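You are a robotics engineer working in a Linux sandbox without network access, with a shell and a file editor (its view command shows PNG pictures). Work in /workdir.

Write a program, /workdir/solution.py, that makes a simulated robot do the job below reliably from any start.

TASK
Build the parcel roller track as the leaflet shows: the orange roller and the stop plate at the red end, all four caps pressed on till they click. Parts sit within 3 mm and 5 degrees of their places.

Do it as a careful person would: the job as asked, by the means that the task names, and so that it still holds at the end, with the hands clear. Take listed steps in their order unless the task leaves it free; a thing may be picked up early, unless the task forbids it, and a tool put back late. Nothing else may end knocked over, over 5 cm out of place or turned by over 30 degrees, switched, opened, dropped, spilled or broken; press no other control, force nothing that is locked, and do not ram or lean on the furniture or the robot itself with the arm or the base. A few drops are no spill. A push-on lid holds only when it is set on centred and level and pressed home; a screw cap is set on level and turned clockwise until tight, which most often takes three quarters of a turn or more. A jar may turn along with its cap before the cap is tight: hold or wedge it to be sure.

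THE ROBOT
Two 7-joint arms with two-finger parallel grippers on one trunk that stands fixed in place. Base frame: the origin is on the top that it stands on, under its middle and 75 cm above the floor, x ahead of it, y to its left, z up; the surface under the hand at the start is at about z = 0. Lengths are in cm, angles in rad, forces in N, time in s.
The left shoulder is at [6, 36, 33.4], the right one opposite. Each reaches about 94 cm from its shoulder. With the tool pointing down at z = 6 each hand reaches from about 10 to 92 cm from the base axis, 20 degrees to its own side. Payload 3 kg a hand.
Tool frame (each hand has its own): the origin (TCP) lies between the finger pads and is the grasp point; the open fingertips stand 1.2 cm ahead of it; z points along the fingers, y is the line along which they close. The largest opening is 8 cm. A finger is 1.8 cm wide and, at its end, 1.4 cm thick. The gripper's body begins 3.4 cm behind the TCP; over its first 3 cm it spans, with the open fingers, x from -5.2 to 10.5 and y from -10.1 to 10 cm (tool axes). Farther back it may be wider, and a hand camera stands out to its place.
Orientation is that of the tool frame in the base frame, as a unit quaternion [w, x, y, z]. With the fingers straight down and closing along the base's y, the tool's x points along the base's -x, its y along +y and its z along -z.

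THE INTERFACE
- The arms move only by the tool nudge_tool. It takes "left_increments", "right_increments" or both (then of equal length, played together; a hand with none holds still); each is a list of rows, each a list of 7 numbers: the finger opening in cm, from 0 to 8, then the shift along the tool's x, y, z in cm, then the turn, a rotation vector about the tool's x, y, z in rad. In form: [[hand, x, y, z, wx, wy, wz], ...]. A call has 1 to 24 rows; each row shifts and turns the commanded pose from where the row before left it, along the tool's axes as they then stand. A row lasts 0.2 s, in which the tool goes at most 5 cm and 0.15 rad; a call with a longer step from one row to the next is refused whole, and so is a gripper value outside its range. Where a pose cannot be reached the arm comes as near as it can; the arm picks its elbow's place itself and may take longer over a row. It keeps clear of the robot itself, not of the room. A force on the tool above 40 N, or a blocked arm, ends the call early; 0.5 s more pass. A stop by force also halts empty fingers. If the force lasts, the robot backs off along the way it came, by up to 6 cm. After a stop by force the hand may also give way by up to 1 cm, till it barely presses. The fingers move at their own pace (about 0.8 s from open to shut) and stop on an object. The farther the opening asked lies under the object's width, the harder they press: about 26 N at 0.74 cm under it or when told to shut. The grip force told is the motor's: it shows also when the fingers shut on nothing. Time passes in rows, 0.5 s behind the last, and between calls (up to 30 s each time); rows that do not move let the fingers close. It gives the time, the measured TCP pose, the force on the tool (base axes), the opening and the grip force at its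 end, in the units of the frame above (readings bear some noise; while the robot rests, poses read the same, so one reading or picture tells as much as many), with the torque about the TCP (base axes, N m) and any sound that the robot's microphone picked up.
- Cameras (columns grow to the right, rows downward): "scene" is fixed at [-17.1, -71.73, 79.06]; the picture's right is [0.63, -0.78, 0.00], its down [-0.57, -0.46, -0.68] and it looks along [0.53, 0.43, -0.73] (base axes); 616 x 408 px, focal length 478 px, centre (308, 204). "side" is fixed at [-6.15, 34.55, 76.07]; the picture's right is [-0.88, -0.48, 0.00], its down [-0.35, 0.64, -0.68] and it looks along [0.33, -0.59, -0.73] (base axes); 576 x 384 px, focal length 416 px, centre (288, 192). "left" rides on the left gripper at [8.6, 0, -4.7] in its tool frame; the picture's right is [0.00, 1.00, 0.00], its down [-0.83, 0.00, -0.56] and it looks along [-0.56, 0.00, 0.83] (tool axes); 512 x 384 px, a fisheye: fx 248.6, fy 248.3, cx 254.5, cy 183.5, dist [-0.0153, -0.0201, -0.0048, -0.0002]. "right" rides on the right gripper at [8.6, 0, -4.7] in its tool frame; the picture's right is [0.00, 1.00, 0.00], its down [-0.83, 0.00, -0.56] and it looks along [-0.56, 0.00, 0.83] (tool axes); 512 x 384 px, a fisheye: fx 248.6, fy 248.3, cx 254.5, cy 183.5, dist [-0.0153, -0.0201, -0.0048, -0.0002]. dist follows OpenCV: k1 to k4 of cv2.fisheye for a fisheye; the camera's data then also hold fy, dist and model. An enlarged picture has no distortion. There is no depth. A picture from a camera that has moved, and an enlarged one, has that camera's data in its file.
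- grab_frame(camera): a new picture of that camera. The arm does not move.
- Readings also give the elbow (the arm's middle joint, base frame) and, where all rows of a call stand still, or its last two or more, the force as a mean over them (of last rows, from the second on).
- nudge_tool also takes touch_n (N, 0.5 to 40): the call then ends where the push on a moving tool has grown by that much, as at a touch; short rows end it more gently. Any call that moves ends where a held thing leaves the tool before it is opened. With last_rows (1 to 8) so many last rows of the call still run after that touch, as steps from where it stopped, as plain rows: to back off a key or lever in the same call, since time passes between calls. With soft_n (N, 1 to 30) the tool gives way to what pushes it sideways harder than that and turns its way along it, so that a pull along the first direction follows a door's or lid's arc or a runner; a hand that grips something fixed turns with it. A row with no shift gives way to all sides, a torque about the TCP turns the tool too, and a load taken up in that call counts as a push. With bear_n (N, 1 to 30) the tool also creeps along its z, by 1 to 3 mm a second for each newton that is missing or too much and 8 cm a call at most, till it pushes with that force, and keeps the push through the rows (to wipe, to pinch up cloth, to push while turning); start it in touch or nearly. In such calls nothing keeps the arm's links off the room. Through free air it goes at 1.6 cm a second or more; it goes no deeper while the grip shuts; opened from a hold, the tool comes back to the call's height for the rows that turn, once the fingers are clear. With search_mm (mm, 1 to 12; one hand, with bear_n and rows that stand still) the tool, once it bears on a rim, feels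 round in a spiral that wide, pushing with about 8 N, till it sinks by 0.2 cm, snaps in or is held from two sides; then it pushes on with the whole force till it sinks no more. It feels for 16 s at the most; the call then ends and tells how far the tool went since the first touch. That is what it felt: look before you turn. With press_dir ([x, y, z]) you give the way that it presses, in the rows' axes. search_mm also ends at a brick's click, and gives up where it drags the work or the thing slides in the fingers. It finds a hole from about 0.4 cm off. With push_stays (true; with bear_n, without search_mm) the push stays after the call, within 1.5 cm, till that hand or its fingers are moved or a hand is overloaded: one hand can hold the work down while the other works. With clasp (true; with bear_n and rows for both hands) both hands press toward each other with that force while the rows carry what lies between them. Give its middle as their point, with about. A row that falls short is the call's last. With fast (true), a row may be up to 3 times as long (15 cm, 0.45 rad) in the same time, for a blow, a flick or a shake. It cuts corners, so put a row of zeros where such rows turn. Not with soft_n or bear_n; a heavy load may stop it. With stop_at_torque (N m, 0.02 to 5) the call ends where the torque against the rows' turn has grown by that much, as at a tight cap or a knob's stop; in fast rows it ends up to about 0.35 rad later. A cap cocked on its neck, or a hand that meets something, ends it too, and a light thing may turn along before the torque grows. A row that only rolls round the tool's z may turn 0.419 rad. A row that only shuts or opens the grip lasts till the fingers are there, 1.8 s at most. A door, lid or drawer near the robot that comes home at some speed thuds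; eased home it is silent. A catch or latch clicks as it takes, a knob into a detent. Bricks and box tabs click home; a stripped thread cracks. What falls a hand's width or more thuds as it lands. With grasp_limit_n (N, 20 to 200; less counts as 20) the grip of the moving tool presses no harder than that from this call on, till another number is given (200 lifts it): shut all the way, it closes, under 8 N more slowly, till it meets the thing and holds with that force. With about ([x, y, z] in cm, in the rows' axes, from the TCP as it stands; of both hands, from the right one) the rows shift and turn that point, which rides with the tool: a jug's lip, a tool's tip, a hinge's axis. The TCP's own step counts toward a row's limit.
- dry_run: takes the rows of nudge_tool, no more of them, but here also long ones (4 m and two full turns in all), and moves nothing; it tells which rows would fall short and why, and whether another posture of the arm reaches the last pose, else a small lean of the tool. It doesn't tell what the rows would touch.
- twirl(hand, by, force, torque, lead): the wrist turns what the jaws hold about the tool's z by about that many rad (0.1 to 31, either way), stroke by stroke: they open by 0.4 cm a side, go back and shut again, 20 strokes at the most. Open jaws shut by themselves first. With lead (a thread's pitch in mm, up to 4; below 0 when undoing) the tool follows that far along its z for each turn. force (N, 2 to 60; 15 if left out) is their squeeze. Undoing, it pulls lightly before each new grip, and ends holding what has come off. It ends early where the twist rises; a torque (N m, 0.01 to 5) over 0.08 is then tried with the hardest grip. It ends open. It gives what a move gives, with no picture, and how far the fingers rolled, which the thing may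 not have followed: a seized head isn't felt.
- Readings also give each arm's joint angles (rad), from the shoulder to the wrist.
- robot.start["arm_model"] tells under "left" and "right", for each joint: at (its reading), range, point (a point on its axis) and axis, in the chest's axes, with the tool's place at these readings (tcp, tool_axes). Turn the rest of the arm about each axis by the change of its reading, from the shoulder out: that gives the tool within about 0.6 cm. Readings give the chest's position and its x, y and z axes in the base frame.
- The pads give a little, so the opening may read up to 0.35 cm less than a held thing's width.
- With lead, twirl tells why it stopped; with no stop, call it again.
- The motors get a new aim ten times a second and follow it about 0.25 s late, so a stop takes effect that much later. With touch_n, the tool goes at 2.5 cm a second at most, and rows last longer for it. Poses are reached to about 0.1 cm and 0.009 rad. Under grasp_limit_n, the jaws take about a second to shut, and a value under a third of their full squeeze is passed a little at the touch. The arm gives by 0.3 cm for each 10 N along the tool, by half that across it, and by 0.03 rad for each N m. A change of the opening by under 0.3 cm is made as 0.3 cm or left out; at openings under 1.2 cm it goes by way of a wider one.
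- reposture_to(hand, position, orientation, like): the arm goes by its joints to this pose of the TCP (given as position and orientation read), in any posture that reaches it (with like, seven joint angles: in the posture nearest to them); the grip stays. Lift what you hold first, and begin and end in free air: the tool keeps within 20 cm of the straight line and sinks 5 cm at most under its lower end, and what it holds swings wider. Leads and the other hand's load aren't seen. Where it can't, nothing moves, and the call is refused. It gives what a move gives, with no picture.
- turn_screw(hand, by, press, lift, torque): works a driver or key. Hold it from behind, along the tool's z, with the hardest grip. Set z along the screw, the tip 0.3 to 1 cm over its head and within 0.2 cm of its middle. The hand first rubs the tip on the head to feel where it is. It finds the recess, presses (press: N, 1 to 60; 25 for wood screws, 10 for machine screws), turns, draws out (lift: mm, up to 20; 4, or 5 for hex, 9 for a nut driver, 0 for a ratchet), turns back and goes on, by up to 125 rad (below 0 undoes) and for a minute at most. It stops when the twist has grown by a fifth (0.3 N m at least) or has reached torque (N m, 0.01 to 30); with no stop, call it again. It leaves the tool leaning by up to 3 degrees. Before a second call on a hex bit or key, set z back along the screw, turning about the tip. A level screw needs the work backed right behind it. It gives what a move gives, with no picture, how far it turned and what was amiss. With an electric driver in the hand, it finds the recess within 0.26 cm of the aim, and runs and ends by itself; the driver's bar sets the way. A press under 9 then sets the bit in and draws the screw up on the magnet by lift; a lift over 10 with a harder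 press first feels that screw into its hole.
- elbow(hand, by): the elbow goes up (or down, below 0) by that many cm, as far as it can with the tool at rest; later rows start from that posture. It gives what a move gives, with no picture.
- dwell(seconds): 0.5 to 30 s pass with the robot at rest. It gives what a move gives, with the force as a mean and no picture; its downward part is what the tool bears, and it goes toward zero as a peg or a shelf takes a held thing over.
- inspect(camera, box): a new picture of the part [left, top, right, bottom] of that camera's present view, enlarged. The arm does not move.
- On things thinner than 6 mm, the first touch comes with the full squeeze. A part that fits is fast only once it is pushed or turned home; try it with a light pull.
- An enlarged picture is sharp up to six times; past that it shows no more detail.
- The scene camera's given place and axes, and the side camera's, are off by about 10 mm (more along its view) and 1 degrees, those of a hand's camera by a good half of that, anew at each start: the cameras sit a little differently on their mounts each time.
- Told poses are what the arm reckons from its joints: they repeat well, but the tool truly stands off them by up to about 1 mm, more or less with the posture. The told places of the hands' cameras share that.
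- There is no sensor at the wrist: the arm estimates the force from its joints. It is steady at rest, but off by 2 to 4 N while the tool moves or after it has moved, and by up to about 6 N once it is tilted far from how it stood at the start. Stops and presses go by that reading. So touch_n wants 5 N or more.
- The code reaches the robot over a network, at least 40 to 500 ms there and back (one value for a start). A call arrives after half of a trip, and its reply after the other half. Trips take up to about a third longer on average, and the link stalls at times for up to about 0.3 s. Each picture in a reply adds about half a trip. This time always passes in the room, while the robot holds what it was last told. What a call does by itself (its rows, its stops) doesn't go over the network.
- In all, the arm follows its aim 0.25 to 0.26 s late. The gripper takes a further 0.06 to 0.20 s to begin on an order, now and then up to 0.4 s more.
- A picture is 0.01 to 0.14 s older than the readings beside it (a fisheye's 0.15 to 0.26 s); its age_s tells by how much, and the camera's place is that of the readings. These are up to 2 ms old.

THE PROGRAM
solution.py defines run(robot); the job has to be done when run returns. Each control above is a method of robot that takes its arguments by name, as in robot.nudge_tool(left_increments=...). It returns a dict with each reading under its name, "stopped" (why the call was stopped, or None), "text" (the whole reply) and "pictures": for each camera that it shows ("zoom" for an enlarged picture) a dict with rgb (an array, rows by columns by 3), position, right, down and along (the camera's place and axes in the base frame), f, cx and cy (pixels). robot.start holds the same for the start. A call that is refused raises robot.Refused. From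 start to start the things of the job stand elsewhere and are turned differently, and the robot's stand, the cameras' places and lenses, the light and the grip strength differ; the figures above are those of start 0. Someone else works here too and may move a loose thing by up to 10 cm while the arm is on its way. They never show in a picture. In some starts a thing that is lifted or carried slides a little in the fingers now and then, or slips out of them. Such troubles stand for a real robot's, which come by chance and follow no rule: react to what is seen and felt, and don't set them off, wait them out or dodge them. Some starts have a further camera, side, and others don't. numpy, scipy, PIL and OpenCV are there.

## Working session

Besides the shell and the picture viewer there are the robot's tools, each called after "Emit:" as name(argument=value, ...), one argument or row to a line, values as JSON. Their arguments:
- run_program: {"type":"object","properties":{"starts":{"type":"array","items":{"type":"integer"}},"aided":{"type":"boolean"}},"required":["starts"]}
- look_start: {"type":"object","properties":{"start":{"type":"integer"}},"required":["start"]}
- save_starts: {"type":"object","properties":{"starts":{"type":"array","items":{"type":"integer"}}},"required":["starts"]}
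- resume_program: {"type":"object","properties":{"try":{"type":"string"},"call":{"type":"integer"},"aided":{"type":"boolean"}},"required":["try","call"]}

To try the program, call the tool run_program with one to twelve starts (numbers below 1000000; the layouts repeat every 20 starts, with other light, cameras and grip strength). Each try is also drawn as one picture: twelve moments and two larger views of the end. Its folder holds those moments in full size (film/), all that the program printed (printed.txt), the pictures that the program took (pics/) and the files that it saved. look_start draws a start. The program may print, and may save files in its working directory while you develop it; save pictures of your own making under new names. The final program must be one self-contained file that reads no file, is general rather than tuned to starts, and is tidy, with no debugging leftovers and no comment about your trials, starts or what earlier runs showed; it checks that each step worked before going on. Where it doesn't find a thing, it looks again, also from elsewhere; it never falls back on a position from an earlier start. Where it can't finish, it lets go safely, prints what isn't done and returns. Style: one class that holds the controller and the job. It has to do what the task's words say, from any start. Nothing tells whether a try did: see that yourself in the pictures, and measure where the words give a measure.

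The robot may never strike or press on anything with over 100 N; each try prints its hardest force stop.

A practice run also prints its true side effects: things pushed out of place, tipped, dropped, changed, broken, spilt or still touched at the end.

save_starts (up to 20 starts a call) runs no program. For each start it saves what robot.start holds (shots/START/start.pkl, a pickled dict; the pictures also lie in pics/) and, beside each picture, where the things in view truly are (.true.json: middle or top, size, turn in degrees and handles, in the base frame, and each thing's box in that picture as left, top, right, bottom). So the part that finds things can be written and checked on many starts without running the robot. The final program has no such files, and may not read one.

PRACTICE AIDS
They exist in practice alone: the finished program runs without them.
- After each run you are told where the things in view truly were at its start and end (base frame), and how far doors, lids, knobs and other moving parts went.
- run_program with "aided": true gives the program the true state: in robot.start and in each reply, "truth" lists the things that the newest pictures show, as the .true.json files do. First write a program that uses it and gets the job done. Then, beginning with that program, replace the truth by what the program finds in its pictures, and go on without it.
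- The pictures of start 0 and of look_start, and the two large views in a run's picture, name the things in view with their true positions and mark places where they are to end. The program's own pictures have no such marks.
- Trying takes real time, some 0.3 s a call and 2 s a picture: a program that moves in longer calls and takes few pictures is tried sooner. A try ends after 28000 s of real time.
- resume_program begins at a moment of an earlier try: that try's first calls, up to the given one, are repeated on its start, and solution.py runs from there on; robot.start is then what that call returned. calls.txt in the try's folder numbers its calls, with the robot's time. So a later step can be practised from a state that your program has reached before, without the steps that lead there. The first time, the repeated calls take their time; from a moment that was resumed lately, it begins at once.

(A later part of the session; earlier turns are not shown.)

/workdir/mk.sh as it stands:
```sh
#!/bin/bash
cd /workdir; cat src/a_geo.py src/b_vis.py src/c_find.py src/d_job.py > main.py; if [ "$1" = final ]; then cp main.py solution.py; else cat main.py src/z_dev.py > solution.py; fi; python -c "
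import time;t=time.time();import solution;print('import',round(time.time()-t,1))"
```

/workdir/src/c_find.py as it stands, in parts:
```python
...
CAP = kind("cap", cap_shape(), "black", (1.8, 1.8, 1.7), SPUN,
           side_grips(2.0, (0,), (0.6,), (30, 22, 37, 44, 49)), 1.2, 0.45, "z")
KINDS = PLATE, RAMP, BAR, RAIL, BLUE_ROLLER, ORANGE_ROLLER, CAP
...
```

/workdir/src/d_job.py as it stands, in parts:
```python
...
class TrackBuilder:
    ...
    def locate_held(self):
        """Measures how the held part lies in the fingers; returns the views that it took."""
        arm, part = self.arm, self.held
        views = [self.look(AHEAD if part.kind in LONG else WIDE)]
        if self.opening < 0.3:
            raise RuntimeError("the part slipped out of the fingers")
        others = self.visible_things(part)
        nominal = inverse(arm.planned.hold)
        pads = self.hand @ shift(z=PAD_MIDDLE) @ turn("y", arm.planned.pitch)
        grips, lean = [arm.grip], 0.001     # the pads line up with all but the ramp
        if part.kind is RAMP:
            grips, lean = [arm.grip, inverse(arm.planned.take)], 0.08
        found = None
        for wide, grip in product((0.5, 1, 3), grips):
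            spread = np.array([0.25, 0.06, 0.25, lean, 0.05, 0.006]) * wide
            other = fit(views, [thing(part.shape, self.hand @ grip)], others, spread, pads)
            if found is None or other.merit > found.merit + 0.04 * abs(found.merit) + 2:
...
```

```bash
        return depth_in(BED.shape.bounds, apply(inverse(self.bed.pose), [place_of(pose)]))[0] < 1

    # ---- handling a part

    def close_on(self, part, grip):
        self.set_jaws(0)
        if not -0.45 < self.opening - grip.width < (0.7 if part.kind is RAMP else 0.3):
            raise RuntimeError("the fingers did not close on the part")
        arm = self.arm
        arm.held, arm.planned, arm.grip = part, grip, shift(y=arm.aside) @ inverse(grip.hold)

    def pick(self, plan):
        """Takes the part after a last look at it; tells whether the plan still held."""
        part, twin, grip = plan.take.part, plan.take.twin, plan.grip
        self.arm.jaws = plan.take.opening
        self.travel(raised(plan.take.hand, 6))
        view = self.look(AHEAD if part.kind in LONG else WIDE)
        found = fit([view], [part], self.visible_things(part), (0.3, 0.3, 0.06, 0.003, 0.003, 0.02))
        if found.support < 0.6:
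            raise RuntimeError("the part is no longer where it was")
        change = step_of(inverse(part.pose) @ found.pose)
        change[3:] *= part.kind.turns_that_show
        part.pose = part.pose @ motion(change)
        if np.linalg.norm(change[:3]) > 0.6:
            return False
        take = part.pose @ twin @ grip.take @ shift(y=-self.arm.aside)
        self.move((raised(take, 3.5), 1.5))
        if not self.move((raised(take, 1), 0.5), (take, 0.3), touch_n=8) and gap(self.hand, take)[0] > 0.3:
            raise RuntimeError("the hand met something on its way down")
        part.origin = part.pose @ twin
        self.close_on(part, grip)
        if not self.move((raised(self.hand, 2.5), 0.6)):
            raise RuntimeError("the part could not be lifted")
        return True

    def hand_for(self, seat, height):
        """The pose of the hand that holds the part at a height over its seat."""
        return self.frame @ shift(z=height) @ seat @ inverse(self.arm.grip)

    def ends_over(self, seat):
        """How high the two ends of the held part are over their places."""
        ends = np.outer((-1, 1), (self.held.kind.block[0] / 2, 0, 0))
        return apply(inverse(self.frame) @ self.held.pose, ends)[:, 2] - apply(seat, ends)[:, 2]

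    def height_over(self, seat):
        return self.ends_over(seat).mean()

    def release_height(self, seat, most):
        """How far over its seat the held part must stay for the fingers to keep clear."""
        obstacles, opening = self.obstacles(self.held), self.arm.planned.width + LET_GO - 0.1
        for height in np.arange(0, most + 0.05, 0.1):
            if crowding(whole_hand(self.fingers_at(self.hand_for(seat, height)), opening), obstacles) < BLOCKED:
                return height
        raise RuntimeError("the part lies badly in the fingers")

    def align(self, seat, height):
        """Brings the held part exactly over its seat."""
        for _ in range(5):
            if not self.move((self.hand_for(seat, height), 0.6)):
                raise RuntimeError("the part could not be brought over its seat")
            off = misfit(self.held.kind, self.held.pose, self.frame @ shift(z=height) @ seat)
            if max(off[:2]) < 0.07 and off[2] < 0.2:
                return

    def lower(self, seat, *legs, touch=8):
        """Lowers the held part toward its seat; each leg is a height over it and a pace."""
        return self.move(*[(self.hand_for(seat, height), pace) for height, pace in legs], touch_n=touch)

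    def thread(self, seat):
        """Slides the aligned rail or bar down its pins; tells whether both pins went in."""
        entry = self.held.kind.entry
        self.lower(seat, (entry - 1.1, 0.15), touch=12)
        self.locate_held()
        if self.ends_over(seat).max() > entry - 0.6:
            return False
        for touch in (9, 12, 15):
            legs = [(0.6, 0.4)] * int(self.height_over(seat) > 1) + [(-0.1, 0.15)]
            if self.lower(seat, *legs, touch=touch) or self.height_over(seat) < 0.6:
                break
            self.locate_held()
        return True

    def slot_in(self, seat):
        """Lowers the aligned part into its slots; tells whether it got there."""
        entry = self.held.kind.entry
        stop = self.release_height(seat, entry - 0.3)
        self.lower(seat, (max(stop, 0.5), 0.3), (stop or -0.15, 0.15))
        self.locate_held()
        return self.ends_over(seat).max() < min(stop + 0.4, entry - 0.15)

    def bear_down(self, force, **options):
        down = self.hand[:3, :3].T @ -self.frame[:3, 2]
        self.nudge([REST] * 4, bear_n=force, press_dir=list(map(float, down)), **options)

    def clicked(self):
        return bool(self.sounds) and self.sounds[-1] != "pop"

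    def put_on_pin(self, seat):
        """Sets the held cap on its pin and presses, if the fingers have room to follow it."""
        self.sounds.clear()
        stop = self.release_height(seat, 0.7)
        self.lower(seat, (stop, 0.2), touch=6)
        for force in (14, 22):
            if self.clicked() or (stop > 0 and self.height_over(seat) < stop + 0.2):
                break
            self.bear_down(force, search_mm=3)
            if self.height_over(seat) > 0.8:
                return False
        return self.clicked() or self.height_over(seat) < stop + 0.3

    def press_from_above(self, part_kind, goal):
        """Presses on a part in its seat with the shut finger tips; tells how high it stands."""
        self.set_jaws(0)
        slope = self.hand[2, 0]
        tip = np.array([-0.9 * np.sign(slope) * (abs(slope) > 0.1), self.arm.aside, FINGER_TIP])
        top = apply(goal, part_kind.top)
        contact = shift(*(top - apply(self.hand, tip))) @ self.hand
        self.move((raised(contact, 3.5), 1.5))
        self.move((raised(contact, 0.8), 0.3), (raised(contact, -0.6), 0.15), touch_n=7)
        for force in (18, 26, 34) if part_kind is CAP else ():
            if not self.clicked():
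                self.bear_down(force)
        height = apply(self.hand, tip)[2] - top[2]
        self.move((raised(self.hand, 2), 0.8), (raised(self.hand, 4), 2.0))
        return height

    def let_go(self):
        """Opens as far as there is room, and lifts the hand away."""
        fingers, obstacles = self.fingers_at(self.hand), self.obstacles(self.held, floor=-9)
        rooms = [room for room in (1.5, 1.0) if all(
            crowding(gripper(raised(fingers, height), self.opening + room), obstacles, 0.5, 0.3) < BLOCKED
            for height in (0, 2, 4))]
        self.arm.held = None
        self.set_jaws(self.opening + max(rooms, default=LET_GO))
        self.move((raised(self.hand, 2.5), 0.8), (raised(self.hand, 5), 2.0))

    def beside(self, pose, distance):
        """The pose shifted along its fingers' line, first toward the middle of the track."""
        inward = np.sign(pose[:3, 1] @ (place_of(self.bed.pose) - place_of(pose))) or 1.0
        way = np.r_[pose[:2, 1], 0] * inward * distance
        return [shift(*way) @ pose, shift(*-way) @ pose]

    def seated(self, part, goal):
        """Looks from two places whether a part sits in its seat, and feels for it if in doubt."""
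        window = AHEAD if part.kind in LONG else WIDE
        views, start = [self.look(window)], self.hand
        for pose in self.beside(raised(start, 2), 7):
            if crowding(whole_hand(pose, self.arm.jaws), self.obstacles()) < BLOCKED and self.in_reach([pose]):
                self.move((pose, 3.0))
                views.append(self.look(window))
                break
        others = self.visible_things(part)
        home, astray = (fit(views, [thing(part.shape, goal)], others, np.repeat(sizes, 3))
                        for sizes in ((0.05, 0.004), (0.5, 0.07)))
        found = astray if astray.merit > home.merit + 0.08 * abs(home.merit) + 3 else home
        if found.support > 0.7 and misfit(part.kind, found.pose, goal).max() < 0.3:
            return True
        self.move((start, 3.0))
        return abs(self.press_from_above(part.kind, goal)) < 0.3

    def lookout(self, over):
        """A pose near the one over a seat from which the held part does not hide the pin."""
        if self.held.kind is CAP:
            return shift(*-1.8 * over[:2, 0] / np.linalg.norm(over[:2, 0])) @ over
        return self.beside(over, 2.2)[0] if self.held.kind in LONG else over

    def place(self, plan, step):
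        """Carries the held part to its seat and leaves it there."""
        part, long = self.held, self.held.kind in LONG
        insert = self.put_on_pin if part.kind is CAP else self.thread if long else self.slot_in
        guides = [item for item in self.built() if item.kind is RAIL and insert == self.slot_in]
        seat = inverse(self.bed.pose) @ plan.put.pose
        over = part.kind.entry + 1.3
        # Rails and bars go a little outward, to leave more room between them.
        seat_aimed_at = shift(y=0.06 * np.sign(seat[1, 3]) * long) @ seat
        self.travel(self.lookout(raised(plan.put.pose @ self.arm.planned.hold, over)))
        lengthwise = 0.0
        for sideways in (0, 0, 0.1, -0.1, 0, 0.2, -0.2):
            views = self.locate_held()
            if part.kind is CAP:
                views.append(self.close_up(apply(self.bed.pose @ seat, [(0, 0, -0.8), (0, 0, 0.4)])))
            self.frame = self.locate_track(views, guides)
            aim = seat_aimed_at @ shift(lengthwise, sideways)
            self.align(aim, part.kind.entry + 0.45)
            if insert(aim):
                break
            rear, front = self.ends_over(aim)
            if guides and abs(front - rear) > 0.2:      # the higher end has caught on a rail
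                lengthwise += 0.12 * np.sign(rear - front)
            elif not guides and sideways:
                lengthwise = -lengthwise or 0.12
            self.move((self.hand_for(aim, over), 0.4))
            if part.kind is CAP:
                self.move((self.lookout(self.hand), 1.0))
        else:
            raise RuntimeError("the part does not go into its seat")
        if part.kind is not RAMP:
            self.arm.aside += 0.4 * ((inverse(self.hand) @ self.fingers_at(self.hand))[1, 3] - self.arm.aside)
        self.let_go()
        part.pose = goal = self.frame @ seat
        if part.kind is CAP and not self.clicked():
            self.press_from_above(CAP, goal)
        if not self.seated(part, goal) or (part.kind is CAP and not self.clicked()):
            raise RuntimeError("the part is not in its seat")
        step.part, part.pose = part, self.bed.pose @ seat

    def set_down(self, pose):
        """Leaves the held part at a pose outside the track."""
        part, self.frame = self.held, np.eye(4)
        self.travel(self.hand_for(pose, 4))
        with suppress(RuntimeError):
            self.locate_held()
        self.align(pose, 2)
        self.lower(pose, (0.5, 0.3), (-0.2, 0.15), touch=6)
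        self.let_go()
        part.pose = pose

    def recover(self):
        """Empties the hands after a mishap, and lifts the working one clear."""
        for arm in self.arms:
            if arm.held is not None:
                self.use(arm)
                self.set_jaws(0)
                if self.opening > 0.3:
                    self.set_down(arm.held.origin)
                arm.held = None
        if self.arm.jaws == 0:
            self.set_jaws(self.opening + LET_GO)
        self.move((raised(self.hand, 4), 1.0))

    # ---- the steps

    def do_step(self, step):
        for _ in range(8):
            if abs(self.reading[self.arm.side + "_joint angles"][2]) > 1.2:
                self.park()
            parts = self.loose(step.kind)
            parts = [part for part in parts if self.on_track(part.pose)] or parts
            if not parts:
                self.survey()
                continue
            goal = self.bed.pose @ step.seat
            direct = self.workable_plan(parts, [goal], step.kind.grips)
            plan = direct or self.plan_regrip(parts, goal)
            if plan is None:
                raise RuntimeError("no way to take the part")
            try:
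                if not self.pick(plan):
                    continue
                if step.kind in LONG:
                    origin = self.held.origin
                    level = self.bed.pose[2, 3] - BED_THICKNESS
                    self.free_spots.append(shift(*origin[:2, 3], level) @ turn("z", heading(origin)))
                if direct:
                    self.place(plan, step)
                    return
                self.set_down(plan.put.pose)
            except RuntimeError as trouble:
                print(f"{step.kind.name}: {trouble}")
                self.recover()
                self.survey()
        raise RuntimeError("the part was not found")

    def build(self):
        try:
            self.set_up()
            for step in self.steps:
                self.do_step(step)
            self.park()
            print("The track is built.")
        except RuntimeError as trouble:
            print("Not done:", trouble, [step.kind.name for step in self.steps if step.part is None])


def run(robot):
    TrackBuilder(robot).build()
EOF
python - <<'EOF'
def rep(a,b):
    global s
    assert s.count(a)==1,(s.count(a),a)
    s=s.replace(a,b)
def between(a,b,new):
    global s
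    i=s.index(a); j=s.index(b,i); s=s[:i]+new+s[j:]
p='/workdir/src/a_geo.py'; s=open(p).read()
rep('''from functools import lru_cache''','''import re
from contextlib import suppress
from functools import lru_cache''')
rep("Builds the parcel roller track with the right arm and its hand camera.","Builds the parcel roller track with both arms and their hand cameras.")
between("def hand_angles(pose):","# --------------------------------------------------------------------------------- shapes",'''def steps_along(poses):
    return [step_of(inverse(a) @ b) for a, b in zip(poses, poses[1:])]


def rows(arm, steps):
    """The argument of nudge_tool or dry_run that moves an arm by these steps."""
    return {arm.side + "_increments": [[float(arm.jaws), *map(float, step)] for step in steps]}


def easiest_yaw(arm, hand):
    """The yaw at which the arm's last joint is in the middle of its range."""
    x, y, _ = place_of(hand) - arm.shoulder
    return np.degrees(np.arctan2(y, x)) + 45 * arm.mirror


def hand_angles(arm, hand):
    """Yaw, pitch and roll of a tool pose; the yaw runs through the range of the wrist."""
    yaw, pitch, roll = Rotation.from_matrix((hand @ turn("y", 180))[:3, :3]).as_euler("ZYX", degrees=True)
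    middle = easiest_yaw(arm, hand)
    return np.array([middle + (yaw - middle + 180) % 360 - 180, pitch, roll])


def strain(arm, hand):
    """A cost for poses that fold the arm tightly, stretch it or twist its wrist far."""
    axis = hand[:3, 2]
    to_wrist = place_of(hand) - 21 * axis - arm.shoulder
    lengthwise = to_wrist @ axis
    span = np.hypot(np.linalg.norm(to_wrist - lengthwise * axis) - 8.8, lengthwise)
    twist = abs(hand_angles(arm, hand)[0] - easiest_yaw(arm, hand))
    return (0.3 * max(0.0, 24 - span) ** 2 + 0.02 * max(0.0, span - 60) ** 2 + 20 * (span > 71)
            + (max(0.0, twist - 95) / 35) ** 2)


''')
rep('''def thing(shape, pose, **more):
    return Record(shape=shape, pose=pose, **more)
''','''GROUND = make_shape([box((-90, 90), (-60, 60), (-9, 0))], spacing=20)


def thing(shape, pose, **more):
    return Record(shape=shape, pose=pose, **more)


def among(item, items):
    return any(item is other for other in items)


def lowest(item):
    return apply(item.pose, item.shape.probes)[:, 2].min()
''')
rep('''sides=12)], spacing=1.5)


GROUND''','''sides=12)], spacing=1.5)
GROUND''')
open(p,'w').write(s)
p='/workdir/src/b_vis.py'; s=open(p).read()
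rep("def make_view(picture, hand, opening, mount, white=None):","def make_view(picture, arm, hand, opening):")
rep("    rgb = cv2.GaussianBlur(","    told = arm.offset @ told\n    rgb = cv2.GaussianBlur(")
rep('''told=told, pose=told @ mount, hand=hand,
                  gripper=gripper(hand, opening),''','''told=told, pose=told @ arm.mount, gripper=gripper(hand, opening),''')
rep("white=white_of(rgb) if white is None else white)","white=white_of(rgb) if arm.white is None else arm.white)")
open(p,'w').write(s)
p='/workdir/src/c_find.py'; s=open(p).read()
rep("grips.append(Record(cost=cost, width=width, hold=shift(x, 0, z) @ angled,","grips.append(Record(cost=cost, width=width, pitch=pitch, hold=shift(x, 0, z) @ angled,")
rep("hold=pose(x, yaw, 0), take=pose(x, yaw, lean),","pitch=0, hold=pose(x, yaw, 0), take=pose(x, yaw, lean),")
rep("twins=twins, grips=grips, top=top,","twins=twins, grips=list(grips), top=top,\n                  rests=[np.eye(4)], spare_grips=[],")
rep("LONG = RAIL, BAR","KINDS = PLATE, RAMP, BAR, RAIL, BLUE_ROLLER, ORANGE_ROLLER, CAP\nLONG = RAIL, BAR")
open(p,'w').write(s)
EOF
cat > src/z_dev.py <<'EOF'


# ---- development wrapper
import sys as _sys, pickle as _pk, time as _tm, traceback as _tb
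_B=[None]; _TR=[None]
def _f(a,n=2): return '['+' '.join(('%.'+str(n)+'f')%x for x in np.ravel(a))+']'
def _ang(T):
    a=Rotation.from_matrix((T@turn("y",180))[:3,:3]).as_euler("ZYX",degrees=True); return a
def _ps(T): return _f(place_of(T))+_f(_ang(T),0)
def _truth(item):
    T=_TR[0]
    if not T or not hasattr(item,'kind'): return ''
    key={'rail':'rail','guide bar':'bar','blue roller':'blue','orange roller':'orange','stop plate':'stop','ramp':'ramp','cap':'cap'}[item.kind.name]
    T=[t for t in T if key in t['name'] and 'yaw' in t and 'tilt' in t]
    if not T: return ' T none'
    t=min(T,key=lambda t:np.linalg.norm(t['centre']-place_of(item.pose)))
    return ' T%s y%s t%s'%(t['centre'],t['yaw'],t['tilt'])
class _Robot:
    def __init__(s,r): s.r=r; s.start=r.start; s.Refused=r.Refused; s.n=0; s.rec=[('start',{},{a:b for a,b in r.start.items() if a not in('pictures','truth')})]
    def __getattr__(s,name):
        def call(**k):
            s.n+=1
            try: out=getattr(s.r,name)(**k)
            except s.Refused as e: print('  #%d REFUSED'%s.n,name,str(e)[:200]); s.rec.append((name,k,str(e))); raise
            s.rec.append((name,k,{a:b for a,b in out.items() if a not in('pictures','truth')})); s.last=out
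            if out.get('truth'): T=out['truth']; _TR[0]=T['things'] if isinstance(T,dict) else T
            if name=='dry_run':
                if 'every row is in reach' not in out['text']: print('  #%d dry'%s.n,out['text'][:260].replace('\n',' '))
            elif name not in('grab_frame','inspect','dwell'):
                ex=[l for l in out['text'].split('\n') if not l.startswith(('left','right_','right joints','chest','clock','stops so far'))]
                ex=' '.join(ex).replace('the force on the tool changed by as much as was asked','TOUCH').split('; the commanded')[0]
                arm=_B[0].arm; d=arm.side; p=_B[0].pose_of.__func__(Record(reading=out),arm)
                print('  #%d %.0fs %s%s F%s op%.2f J%s %s'%(s.n,out['clock'],d[0].upper(),_ps(p),_f(out[d+'_contact_force'],0),out[d+'_opening'],_f(out[d+'_joint angles'],1),ex[:300]))
            return out
        return call
def _wrap(name,after):
    f=getattr(TrackBuilder,name,None)
    if f is None: return
    def g(s,*a,**k):
        t=_tm.process_time(); _FITS.clear()
        try: r=f(s,*a,**k)
        except RuntimeError as e:
            if not getattr(e,'told',0): print('!!',name,'#%d'%s.robot.n,e,' '.join(_FITS[-6:])); e.told=1
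            raise
        m=after(s,r,*a)
        if m is not None: print(name,m,'(%.1fs)'%(_tm.process_time()-t) if _tm.process_time()-t>1.5 else '')
        return r
    setattr(TrackBuilder,name,g)
_FITS=[]; _fit=fit
def fit(*a,**k):
    r=_fit(*a,**k); _FITS.append('%.2f/%d'%(r.support,r.merit)); return r
def _pp(p): return '%s%s y%.1f t%.1f'%(p.kind.name if hasattr(p,'kind') else '',_f(place_of(p.pose)),heading(p.pose),np.degrees(np.arccos(np.clip(p.pose[2,2],-1,1))))
def _plan(s,r,*a): return 'NONE' if r is None else '%s %s cost %.1f take%s put%s hold%s'%(r.arm.side,_pp(r.take.part),r.cost,_ps(r.take.hand),_ps(r.put.hand),_ps(r.grip.hold))
_wrap('calibrate_on',lambda s,r,*a:' '.join(_FITS[-6:])+_pp(Record(pose=r[0]))+' mount'+_f(step_of(s.arm.mount),3))
_wrap('survey',lambda s,r,*a:'leaflet '+(_pp(s.leaflet) if s.leaflet else 'NONE')+'; '+'; '.join(_pp(p) for p in s.parts if not any(p is t.part for t in s.steps)))
_wrap('find_fallen',lambda s,r,v,k,*a:'%s %s %s'%(k.name,r,_pp(s.parts[-1])+_truth(s.parts[-1]) if r else ''))
_wrap('locate_track',lambda s,r,*a:' '.join(_FITS)+' '+_pp(Record(pose=r)))
_wrap('locate_held',lambda s,r,*a:' '.join(_FITS[-3:])+' '+_pp(s.held)+' slid'+_f(place_of(s.arm.planned.hold@s.arm.grip))+_f(np.degrees(step_of(s.arm.planned.hold@s.arm.grip)[3:]),1)+_truth(s.held))
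_wrap('workable_plan',_plan); _wrap('plan_handover',_plan)
_wrap('pick',lambda s,r,p:'%s %s %s'%(r,' '.join(_FITS),_truth(p.take.part)))
for _n in ('thread','slot_in'): _wrap(_n,lambda s,r,seat,*a:'%s h%s'%(r,_f(s.ends_over(seat))))
_wrap('press_from_above',lambda s,r,*a:'h%.2f %s'%(r,s.sounds))
_wrap('put_on_pin',lambda s,r,seat,*a:'%s h%.2f %s'%(r,s.height_over(seat),s.sounds))
_wrap('seated',lambda s,r,p,seat,*a:'%s %s %s%s'%(r,' '.join(_FITS),_pp(p),_truth(p)))
for _n in ('travel','align','place','do_step','set_down','recover','hand_over'): _wrap(_n,lambda *a:None)
_SNAP=[]; _look=TrackBuilder.look
def look(s,*a,**k):
    a=[list(x) for x in a]; v=_look(s,*a,**k); a=a[0] if a else None; out=s.robot.last; A=s.arm
    _SNAP.append(dict(n=s.robot.n,why=_sys._getframe(1).f_code.co_name,pic={c:b for c,b in list(out['pictures'].values())[0].items() if c!='rgb'},box=a,hand=s.hand,opening=s.opening,mount=A.mount,white=A.white,offset=A.offset,side=A.side,
        bed=None if s.bed is None else s.bed.pose.copy(),leaflet=None if s.leaflet is None else s.leaflet.pose.copy(),grip=None if A.grip is None else A.grip.copy(),
        parts=[(p.kind.name,p.pose.copy(),'held' if p is s.held else 'placed' if any(p is t.part for t in s.steps) else 'loose') for p in s.parts],truth=[(t['name'],list(t['centre']),t.get('yaw'),t.get('tilt')) for t in _TR[0] or [] if 'centre' in t]))
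    return v
TrackBuilder.look=look
def _scenario(b): b.build()
#SCENARIO
def run(robot):
    real=_sys.stdout; _sys.stdout=open('log.txt','w',buffering=1); R=_Robot(robot); b=TrackBuilder(R); _B[0]=b; t=_tm.time()
    try: _scenario(b)
    except Exception: _tb.print_exc(file=_sys.stdout)
    print('cpu %.0f real %.0f'%(_tm.process_time(),_tm.time()-t))
    _pk.dump(_SNAP,open('snap.pkl','wb'))
    _pk.dump([(n,k,o if isinstance(o,str) else {a:b for a,b in o.items() if a!='pictures'}) for n,k,o in R.rec],open('calls.pkl','wb'))
    _sys.stdout=real
    print('done',sum(s.part is not None for s in b.steps),'/15',*[l[:70] for l in open('log.txt') if l.startswith(('!!','Not','Trace'))][:6])
EOF
python - <<'EOF'
s=open('/workdir/vt.py').read()
s=s.replace("return make_view(p,s['hand'],s['opening'],s['mount'] if mount is None else mount,s['white'])","return make_view(p,Record(mount=s['mount'] if mount is None else mount,white=s['white'],offset=s.get('offset',np.eye(4))),s['hand'],s['opening'])")
s=s.replace("KINDS={k.name","KN={k.name").replace("KINDS[k]","KN[k]")
open('/workdir/vt.py','w').write(s)
s=open('/workdir/ob.py').read()
s=s.replace("b.mount=s['mount']; b.white=s['white']; ","b.arm.mount=s['mount']; b.arm.white=s['white']; ").replace("b.floor=thing(make_shape([box((-90,90),(-60,60),(-9,-BED_THICKNESS))],spacing=20),bed); ","")
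s=s.replace("np.round(hand_angles(T))","np.round(Rotation.from_matrix((T@turn('y',180))[:3,:3]).as_euler('ZYX',degrees=True))")
open('/workdir/ob.py','w').write(s)
EOF
./mk.sh; cat > t7.py <<'EOF'
exec(open('/workdir/ob.py').read())
S=snaps('020_start7'); s=[s for s in S.values() if s['why']=='pick'][0]; b=builder(s)
b.free_spots=[shift(29.8,1.2,.6),shift(29.8,-4,.6)]
for st in b.steps:
    t=time.time(); parts=b.loose(st.kind); P=b.plans(parts,[b.bed.pose@st.seat],st.kind.grips)
    o=[]
    for arm in b.arms:
        q=[p for p in P if p.arm is arm][:1]
        o+=['%s %.1f take%s put%s'%(arm.side[0],p.cost,ps(p.take.hand),ps(p.put.hand)) for p in q]
    print(st.kind.name,'%.1fs'%(time.time()-t),' | '.join(o))
    part=P[0].take.part if P else parts[0]; part.pose=b.bed.pose@st.seat; st.part=part
    if P: b.arm=P[0].arm
h=hand_pose((0,0,0),0,30); print(h@turn('y',30), h@turn('y',-30))
EOF
python t7.py
```

```text
import 0.7
rail 2.0s r 3.3 take[26.6 -4.1  3.2][180.  36.  -0.] put[ 17.8 -20.7   3.9][90. 36.  0.] | l 2.8 take[33.   1.1  3. ][180.  24.   0.] put[ 17.8 -20.9   3.7][-90.  24.  -0.]
rail 1.0s r 2.5 take[31.6 -4.1  3. ][-0. 29.  0.] put[ 29.5 -22.4   3.7][90. 29.  0.] | l 2.6 take[31.6 -4.1  3. ][-0. 24.  0.] put[ 29.5 -25.7   3.7][-90.  24.  -0.]
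orange roller 0.8s r 3.0 take[ 21.5 -52.1   3. ][ 0. 35. -0.] put[ 22.8 -32.6   4.2][-0. 35. -0.]
blue roller 2.7s r 3.5 take[ 36.4 -45.6   3. ][-0. 35.  0.] put[ 22.8 -28.3   4.2][-0. 35. -0.]
blue roller 1.7s r 2.7 take[ 37.3 -52.2   2.7][-0. 32. -0.] put[ 23.8 -24.    3.9][-0. 32. -0.]
blue roller 1.1s r 2.9 take[ 21.5 -58.6   3. ][-0. 32. -0.] put[ 22.8 -19.7   4.2][-0. 32. -0.]
blue roller 0.6s r 3.5 take[ 21.5 -45.6   3. ][-0. 35.  0.] put[ 22.9 -15.4   4.2][-0. 35. -0.]
ramp 1.2s 
stop plate 2.0s r 1.0 take[ 40.4 -11.4   6.4][90. 33. -0.] put[ 25.8 -35.6   7.1][-0. 33. -0.] | l 5.1 take[ 40.4 -13.7   6.4][-90.  22.   0.] put[ 23.8 -35.6   7.1][-0. 22. -0.]
guide bar 1.2s r 4.6 take[33.2 11.5  2.7][-0. 36. -0.] put[ 17.8 -20.6   6.2][90. 36.  0.] | l 4.2 take[32.9 11.5  2.7][180.  24.   0.] put[ 17.8 -20.9   6.2][-90.  24.  -0.]
guide bar 1.0s r 3.1 take[28.2  6.3  2.7][180.  29.  -0.] put[ 29.5 -22.4   6.2][90. 29.  0.] | l 2.6 take[32.   6.3  2.7][180.  24.  -0.] put[ 29.5 -21.9   6.2][-90.  24.  -0.]
cap 3.6s r 9.8 take[37.6 -9.6  2.4][90. 49. -0.] put[ 18.  -37.4   8.5][-0. 49. -0.] | l 11.8 take[37.8 -9.9  2.4][-30.  37.   0.] put[ 17.9 -37.3   8.1][40. 37.  0.]
cap 3.4s r 1.8 take[ 35.  -32.6   2.4][ 4. 30. -0.] put[ 17.9 -10.5   8.1][90. 30.  0.] | l 3.0 take[ 36.3 -19.4   2.4][ 0. 30. -0.] put[ 17.9 -10.8   8.1][-90.  30.  -0.]
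cap 2.0s r 2.8 take[ 36.3 -19.4   2.4][ 0. 30. -0.] put[ 29.6 -37.5   8.1][-40.  30.  -0.] | l 4.2 take[ 36.3 -19.4   2.4][ 0. 30. -0.] put[ 29.4 -37.4   8.1][140.  30.   0.]
cap 1.1s r 2.1 take[ 35.  -38.1   2.3][-6. 30. -0.] put[ 29.6 -10.5   8.1][90. 30.  0.]
[[-0.5    0.    -0.866  0.   ]
 [ 0.     1.     0.     0.   ]
 [ 0.866  0.    -0.5    0.   ]
 [ 0.     0.     0.     1.   ]] [[-1.  0.  0.  0.]
 [ 0.  1.  0.  0.]
 [-0.  0. -1.  0.]
 [ 0.  0.  0.  1.]]
```

```bash
cd /workdir && sed -i 's/@ turn("y", arm.planned.pitch)/@ turn("y", -arm.planned.pitch)/' src/d_job.py && sed -i 's/side_grips(2.0, (0,), (0.6,), (30, 22, 37, 44, 49))/side_grips(2.0, (0,), (0.6,), (30, 22, 37, 44, 49, 10, 0, -8))/' src/c_find.py && ./mk.sh && python t7.py | grep ^cap
```

```text
import 0.6
cap 6.8s r 9.8 take[37.6 -9.6  2.4][90. 49. -0.] put[ 18.  -37.4   8.5][-0. 49. -0.] | l 4.2 take[37.6 -9.8  2.5][-150.   -8.    0.] put[ 17.8 -37.4   8.2][-150.   -8.   -0.]
cap 6.2s r 2.8 take[ 35.  -32.6   2.4][ 4. 30. -0.] put[ 17.9 -10.5   8.1][90. 30.  0.] | l 2.0 take[ 36.3 -19.4   2.4][ 0. 30. -0.] put[ 17.9 -10.8   8.1][-90.  30.  -0.]
cap 3.6s r 3.8 take[ 35.  -32.6   2.4][ 4. 30. -0.] put[ 29.6 -37.5   8.1][-40.  30.  -0.] | l 5.3 take[ 35.  -32.6   2.4][14. 22. -0.] put[ 29.4 -37.4   8.1][140.  22.   0.]
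cap 2.1s r 2.1 take[ 35.  -38.1   2.3][-6. 30. -0.] put[ 29.6 -10.5   8.1][90. 30.  0.]
```

Emit:
run_program(
  starts=[0,1,2,4,5,6],
  aided=true,
)

```text
start 0: the program ran to its end; ended at 78 s after 64 calls; force stops 0; side effects: none; picture: runs/021_start0/film.png
truly, at the start (base frame, cm): slotted rail middle [29.8, -4.0, 2.0], turned 0.0 degrees; yellow guide bar middle [29.8, 6.4, 1.7], turned 0.0 degrees; slotted rail middle [29.8, 1.2, 2.0], turned 0.0 degrees; yellow guide bar middle [29.8, 11.6, 1.7], turned 0.0 degrees; blue roller middle [22.4, -45.6, 2.1], turned -90.0 degrees; blue roller middle [22.4, -58.6, 2.1], turned -90.0 degrees; blue roller middle [37.2, -45.6, 2.1], turned -90.0 degrees; blue roller middle [37.2, -52.1, 2.1], turned -90.0 degrees; orange brake roller middle [22.4, -52.1, 2.1], turned -90.0 degrees; red stop plate middle [40.3, -13.5, 3.9], turned 0.0 degrees; green ramp middle [39.2, -33.0, 2.2], turned 0.0 degrees; push cap middle [34.8, -10.0, 1.5], turned -90.0 degrees; push cap middle [36.8, -21.0, 1.5], turned 55.0 degrees; push cap middle [34.8, -32.5, 1.5], turned -90.0 degrees; push cap middle [33.6, -35.8, 1.5], turned 94.0 degrees; track leaflet middle [55.2, -24.0, 13.3], turned -90.0 degrees
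truly, at the end (base frame, cm): slotted rail middle [29.8, -4.0, 2.0], turned 0.0 degrees; yellow guide bar middle [29.8, 6.4, 1.7], turned 0.0 degrees; slotted rail middle [29.8, 1.2, 2.0], turned 0.0 degrees; yellow guide bar middle [29.8, 11.6, 1.7], turned 0.0 degrees; blue roller middle [22.4, -45.6, 2.1], turned -90.0 degrees; blue roller middle [22.4, -58.6, 2.1], turned -90.0 degrees; blue roller middle [37.2, -45.6, 2.1], turned -90.0 degrees; blue roller middle [37.2, -52.1, 2.1], turned -90.0 degrees; orange brake roller middle [22.4, -52.1, 2.1], turned -90.0 degrees; red stop plate middle [40.3, -13.5, 3.9], turned 0.0 degrees; green ramp middle [39.2, -33.0, 2.2], turned 0.0 degrees; push cap middle [34.8, -10.0, 1.5], turned -90.0 degrees; push cap middle [36.8, -21.0, 1.5], turned 55.0 degrees; push cap middle [34.8, -32.5, 1.5], turned -90.0 degrees; push cap middle [33.6, -35.8, 1.5], turned 94.0 degrees; track bed middle [23.6, -24.0, 4.1], turned -90.0 degrees
done 0 /15 !! calibrate_on #64 a hand camera could not be calibrated 0.95/420 0.9 Not done: a hand camera could not be calibrated ['rail', 'rail', 'oran

start 1: the program ran to its end; ended at 85 s after 64 calls; force stops 0; side effects: none; picture: runs/021_start1/film.png
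truly, at the start (base frame, cm): slotted rail middle [29.8, -4.0, 2.0], turned 0.0 degrees; yellow guide bar middle [29.8, 6.4, 1.7], turned 0.0 degrees; slotted rail middle [29.8, 1.2, 2.0], turned 0.0 degrees; yellow guide bar middle [36.4, 11.9, 1.7], turned 1.0 degrees; blue roller middle [22.4, -45.6, 2.1], turned -90.0 degrees; blue roller middle [22.4, -58.6, 2.1], turned -90.0 degrees; blue roller middle [37.2, -45.6, 2.1], turned -90.0 degrees; blue roller middle [37.2, -52.1, 2.1], turned -90.0 degrees; orange brake roller middle [22.4, -52.1, 2.1], turned -90.0 degrees; red stop plate middle [40.3, -13.5, 3.9], turned 0.0 degrees; green ramp middle [39.2, -33.0, 2.2], turned 0.0 degrees; push cap middle [34.4, -7.0, 1.5], turned -178.0 degrees; push cap middle [36.8, -18.1, 1.5], turned 14.0 degrees; push cap middle [34.8, -32.5, 1.5], turned -90.0 degrees; push cap middle [34.8, -38.0, 1.5], turned -90.0 degrees; track leaflet middle [55.2, -24.0, 13.3], turned -90.0 degrees
truly, at the end (base frame, cm): slotted rail middle [29.8, -4.0, 2.0], turned 0.0 degrees; yellow guide bar middle [29.8, 6.4, 1.7], turned 0.0 degrees; slotted rail middle [29.8, 1.2, 2.0], turned 0.0 degrees; yellow guide bar middle [36.4, 11.9, 1.7], turned 1.0 degrees; blue roller middle [22.4, -45.6, 2.1], turned -90.0 degrees; blue roller middle [22.4, -58.6, 2.1], turned -90.0 degrees; blue roller middle [37.2, -45.6, 2.1], turned -90.0 degrees; blue roller middle [37.2, -52.1, 2.1], turned -90.0 degrees; orange brake roller middle [22.4, -52.1, 2.1], turned -90.0 degrees; red stop plate middle [40.3, -13.5, 3.9], turned 0.0 degrees; green ramp middle [39.2, -33.0, 2.2], turned 0.0 degrees; push cap middle [34.4, -7.0, 1.5], turned -178.0 degrees; push cap middle [36.8, -18.1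, 1.5], turned 14.0 degrees; push cap middle [34.8, -32.5, 1.5], turned -90.0 degrees; push cap middle [34.8, -38.0, 1.5], turned -90.0 degrees; track bed middle [23.6, -24.0, 4.1], turned -90.0 degrees
done 0 /15 !! calibrate_on #64 a hand camera could not be calibrated 0.95/415 0.9 Not done: a hand camera could not be calibrated ['rail', 'rail', 'oran

start 2: the program ran to its end; ended at 87 s after 64 calls; force stops 0; side effects: none; picture: runs/021_start2/film.png
truly, at the start (base frame, cm): slotted rail middle [29.8, -4.0, 2.0], turned 0.0 degrees; yellow guide bar middle [29.8, 6.4, 1.7], turned 0.0 degrees; slotted rail middle [29.8, 1.2, 2.0], turned 0.0 degrees; yellow guide bar middle [29.8, 11.6, 1.7], turned 0.0 degrees; blue roller middle [22.4, -45.6, 2.1], turned -90.0 degrees; blue roller middle [22.4, -58.6, 2.1], turned -90.0 degrees; blue roller middle [37.2, -45.6, 2.1], turned -90.0 degrees; blue roller middle [37.2, -52.1, 2.1], turned -90.0 degrees; orange brake roller middle [22.4, -52.1, 2.1], turned -90.0 degrees; red stop plate middle [40.3, -13.5, 3.9], turned 0.0 degrees; green ramp middle [39.2, -33.0, 2.2], turned 0.0 degrees; push cap middle [36.7, -8.8, 1.5], turned 163.0 degrees; push cap middle [36.8, -15.5, 1.5], turned 1.0 degrees; push cap middle [34.1, -29.8, 1.5], turned 69.0 degrees; push cap middle [34.8, -38.0, 1.5], turned -90.0 degrees; track leaflet middle [55.2, -24.0, 13.3], turned -90.0 degrees
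truly, at the end (base frame, cm): slotted rail middle [29.8, -4.0, 2.0], turned 0.0 degrees; yellow guide bar middle [29.8, 6.4, 1.7], turned 0.0 degrees; slotted rail middle [29.8, 1.2, 2.0], turned 0.0 degrees; yellow guide bar middle [29.8, 11.6, 1.7], turned 0.0 degrees; blue roller middle [22.4, -45.6, 2.1], turned -90.0 degrees; blue roller middle [22.4, -58.6, 2.1], turned -90.0 degrees; blue roller middle [37.2, -45.6, 2.1], turned -90.0 degrees; blue roller middle [37.2, -52.1, 2.1], turned -90.0 degrees; orange brake roller middle [22.4, -52.1, 2.1], turned -90.0 degrees; red stop plate middle [40.3, -13.5, 3.9], turned 0.0 degrees; green ramp middle [39.2, -33.0, 2.2], turned 0.0 degrees; push cap middle [36.7, -8.8, 1.5], turned 163.0 degrees; push cap middle [36.8, -15.5, 1.5], turned 1.0 degrees; push cap middle [34.1, -29.8, 1.5], turned 69.0 degrees; push cap middle [34.8, -38.0, 1.5], turned -90.0 degrees; track bed middle [23.6, -24.0, 4.1], turned -90.0 degrees
done 0 /15 !! calibrate_on #64 a hand camera could not be calibrated 0.96/424 0.9 Not done: a hand camera could not be calibrated ['rail', 'rail', 'oran

start 4: the program ran to its end; ended at 82 s after 64 calls; force stops 0; side effects: none; picture: runs/021_start4/film.png
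truly, at the start (base frame, cm): slotted rail middle [25.3, -4.9, 2.0], turned 179.0 degrees; yellow guide bar middle [29.8, 6.4, 1.7], turned 0.0 degrees; slotted rail middle [29.8, 1.2, 2.0], turned 0.0 degrees; yellow guide bar middle [29.8, 11.6, 1.7], turned 0.0 degrees; blue roller middle [22.4, -45.6, 2.1], turned -90.0 degrees; blue roller middle [22.4, -58.6, 2.1], turned -90.0 degrees; blue roller middle [37.2, -45.6, 2.1], turned -90.0 degrees; blue roller middle [37.2, -52.1, 2.1], turned -90.0 degrees; orange brake roller middle [22.4, -52.1, 2.1], turned -90.0 degrees; red stop plate middle [40.3, -13.5, 3.9], turned 0.0 degrees; green ramp middle [39.2, -33.0, 2.2], turned 0.0 degrees; push cap middle [37.1, -12.0, 1.5], turned 76.0 degrees; push cap middle [36.9, -18.0, 1.5], turned 5.0 degrees; push cap middle [34.8, -32.5, 1.5], turned -90.0 degrees; push cap middle [34.8, -38.0, 1.5], turned -90.0 degrees; track leaflet middle [55.2, -24.0, 13.3], turned -90.0 degrees
truly, at the end (base frame, cm): slotted rail middle [25.3, -4.9, 2.0], turned 179.0 degrees; yellow guide bar middle [29.8, 6.4, 1.7], turned 0.0 degrees; slotted rail middle [29.8, 1.2, 2.0], turned 0.0 degrees; yellow guide bar middle [29.8, 11.6, 1.7], turned 0.0 degrees; blue roller middle [22.4, -45.6, 2.1], turned -90.0 degrees; blue roller middle [22.4, -58.6, 2.1], turned -90.0 degrees; blue roller middle [37.2, -45.6, 2.1], turned -90.0 degrees; blue roller middle [37.2, -52.1, 2.1], turned -90.0 degrees; orange brake roller middle [22.4, -52.1, 2.1], turned -90.0 degrees; red stop plate middle [40.3, -13.5, 3.9], turned 0.0 degrees; green ramp middle [39.2, -33.0, 2.2], turned 0.0 degrees; push cap middle [37.1, -12.0, 1.5], turned 76.0 degrees; push cap middle [36.9, -18.0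, 1.5], turned 5.0 degrees; push cap middle [34.8, -32.5, 1.5], turned -90.0 degrees; push cap middle [34.8, -38.0, 1.5], turned -90.0 degrees; track bed middle [23.6, -24.0, 4.1], turned -90.0 degrees
done 0 /15 !! calibrate_on #64 a hand camera could not be calibrated 0.95/415 0.9 Not done: a hand camera could not be calibrated ['rail', 'rail', 'oran

start 5: the program ran to its end; ended at 86 s after 64 calls; force stops 0; side effects: none; picture: runs/021_start5/film.png
truly, at the start (base frame, cm): slotted rail middle [29.8, -4.0, 2.0], turned 0.0 degrees; yellow guide bar middle [29.8, 6.4, 1.7], turned 0.0 degrees; slotted rail middle [29.8, 1.2, 2.0], turned 0.0 degrees; yellow guide bar middle [39.8, 13.2, 1.7], turned 165.0 degrees; blue roller middle [22.4, -45.6, 2.1], turned -90.0 degrees; blue roller middle [22.4, -58.6, 2.1], turned -90.0 degrees; blue roller middle [37.2, -45.6, 2.1], turned -90.0 degrees; blue roller middle [37.2, -52.1, 2.1], turned -90.0 degrees; orange brake roller middle [22.4, -52.1, 2.1], turned -90.0 degrees; red stop plate middle [40.3, -13.5, 3.9], turned 0.0 degrees; green ramp middle [39.2, -33.0, 2.2], turned 0.0 degrees; push cap middle [34.9, -8.0, 1.5], turned -111.0 degrees; push cap middle [35.8, -22.2, 1.5], turned -65.0 degrees; push cap middle [34.8, -32.5, 1.5], turned -90.0 degrees; push cap middle [34.8, -38.0, 1.5], turned -90.0 degrees; track leaflet middle [55.2, -24.0, 13.3], turned -90.0 degrees
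truly, at the end (base frame, cm): slotted rail middle [29.8, -4.0, 2.0], turned 0.0 degrees; yellow guide bar middle [29.8, 6.4, 1.7], turned 0.0 degrees; slotted rail middle [29.8, 1.2, 2.0], turned 0.0 degrees; yellow guide bar middle [39.8, 13.2, 1.7], turned 165.0 degrees; blue roller middle [22.4, -45.6, 2.1], turned -90.0 degrees; blue roller middle [22.4, -58.6, 2.1], turned -90.0 degrees; blue roller middle [37.2, -45.6, 2.1], turned -90.0 degrees; blue roller middle [37.2, -52.1, 2.1], turned -90.0 degrees; orange brake roller middle [22.4, -52.1, 2.1], turned -90.0 degrees; red stop plate middle [40.3, -13.5, 3.9], turned 0.0 degrees; green ramp middle [39.2, -33.0, 2.2], turned 0.0 degrees; push cap middle [34.9, -8.0, 1.5], turned -111.0 degrees; push cap middle [35.8, -22.2, 1.5], turned -65.0 degrees; push cap middle [34.8, -32.5, 1.5], turned -90.0 degrees; push cap middle [34.8, -38.0, 1.5], turned -90.0 degrees; track bed middle [23.6, -24.0, 4.1], turned -90.0 degrees
done 0 /15 !! calibrate_on #64 a hand camera could not be calibrated 0.95/416 0.9 Not done: a hand camera could not be calibrated ['rail', 'rail', 'oran

start 6: the program ran to its end; ended at 89 s after 64 calls; force stops 0; side effects: none; picture: runs/021_start6/film.png
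truly, at the start (base frame, cm): slotted rail middle [29.8, -4.0, 2.0], turned 0.0 degrees; yellow guide bar middle [34.5, 6.7, 1.7], turned 178.0 degrees; slotted rail middle [38.0, 1.1, 2.0], turned -176.0 degrees; yellow guide bar middle [28.7, 15.5, 1.7], turned 12.0 degrees; blue roller middle [22.4, -45.6, 2.1], turned -90.0 degrees; blue roller middle [22.4, -58.6, 2.1], turned -90.0 degrees; blue roller middle [37.2, -45.6, 2.1], turned -90.0 degrees; blue roller middle [37.2, -52.1, 2.1], turned -90.0 degrees; orange brake roller middle [22.4, -52.1, 2.1], turned -90.0 degrees; red stop plate middle [40.3, -13.5, 3.9], turned 0.0 degrees; green ramp middle [39.2, -33.0, 2.2], turned 0.0 degrees; push cap middle [34.8, -10.0, 1.5], turned -90.0 degrees; push cap middle [36.4, -15.9, 1.5], turned -11.0 degrees; push cap middle [34.8, -32.5, 1.5], turned -90.0 degrees; push cap middle [34.8, -38.0, 1.5], turned -90.0 degrees; track leaflet middle [55.2, -24.0, 13.3], turned -90.0 degrees
truly, at the end (base frame, cm): slotted rail middle [29.8, -4.0, 2.0], turned 0.0 degrees; yellow guide bar middle [34.5, 6.7, 1.7], turned 178.0 degrees; slotted rail middle [38.0, 1.1, 2.0], turned -176.0 degrees; yellow guide bar middle [28.7, 15.5, 1.7], turned 12.0 degrees; blue roller middle [22.4, -45.6, 2.1], turned -90.0 degrees; blue roller middle [22.4, -58.6, 2.1], turned -90.0 degrees; blue roller middle [37.2, -45.6, 2.1], turned -90.0 degrees; blue roller middle [37.2, -52.1, 2.1], turned -90.0 degrees; orange brake roller middle [22.4, -52.1, 2.1], turned -90.0 degrees; red stop plate middle [40.3, -13.5, 3.9], turned 0.0 degrees; green ramp middle [39.2, -33.0, 2.2], turned 0.0 degrees; push cap middle [34.8, -10.0, 1.5], turned -90.0 degrees; push cap middle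 [36.4, -15.9, 1.5], turned -11.0 degrees; push cap middle [34.8, -32.5, 1.5], turned -90.0 degrees; push cap middle [34.8, -38.0, 1.5], turned -90.0 degrees; track bed middle [23.6, -24.0, 4.1], turned -90.0 degrees
done 0 /15 !! calibrate_on #64 a hand camera could not be calibrated 0.96/423 0.9 Not done: a hand camera could not be calibrated ['rail', 'rail', 'oran
```

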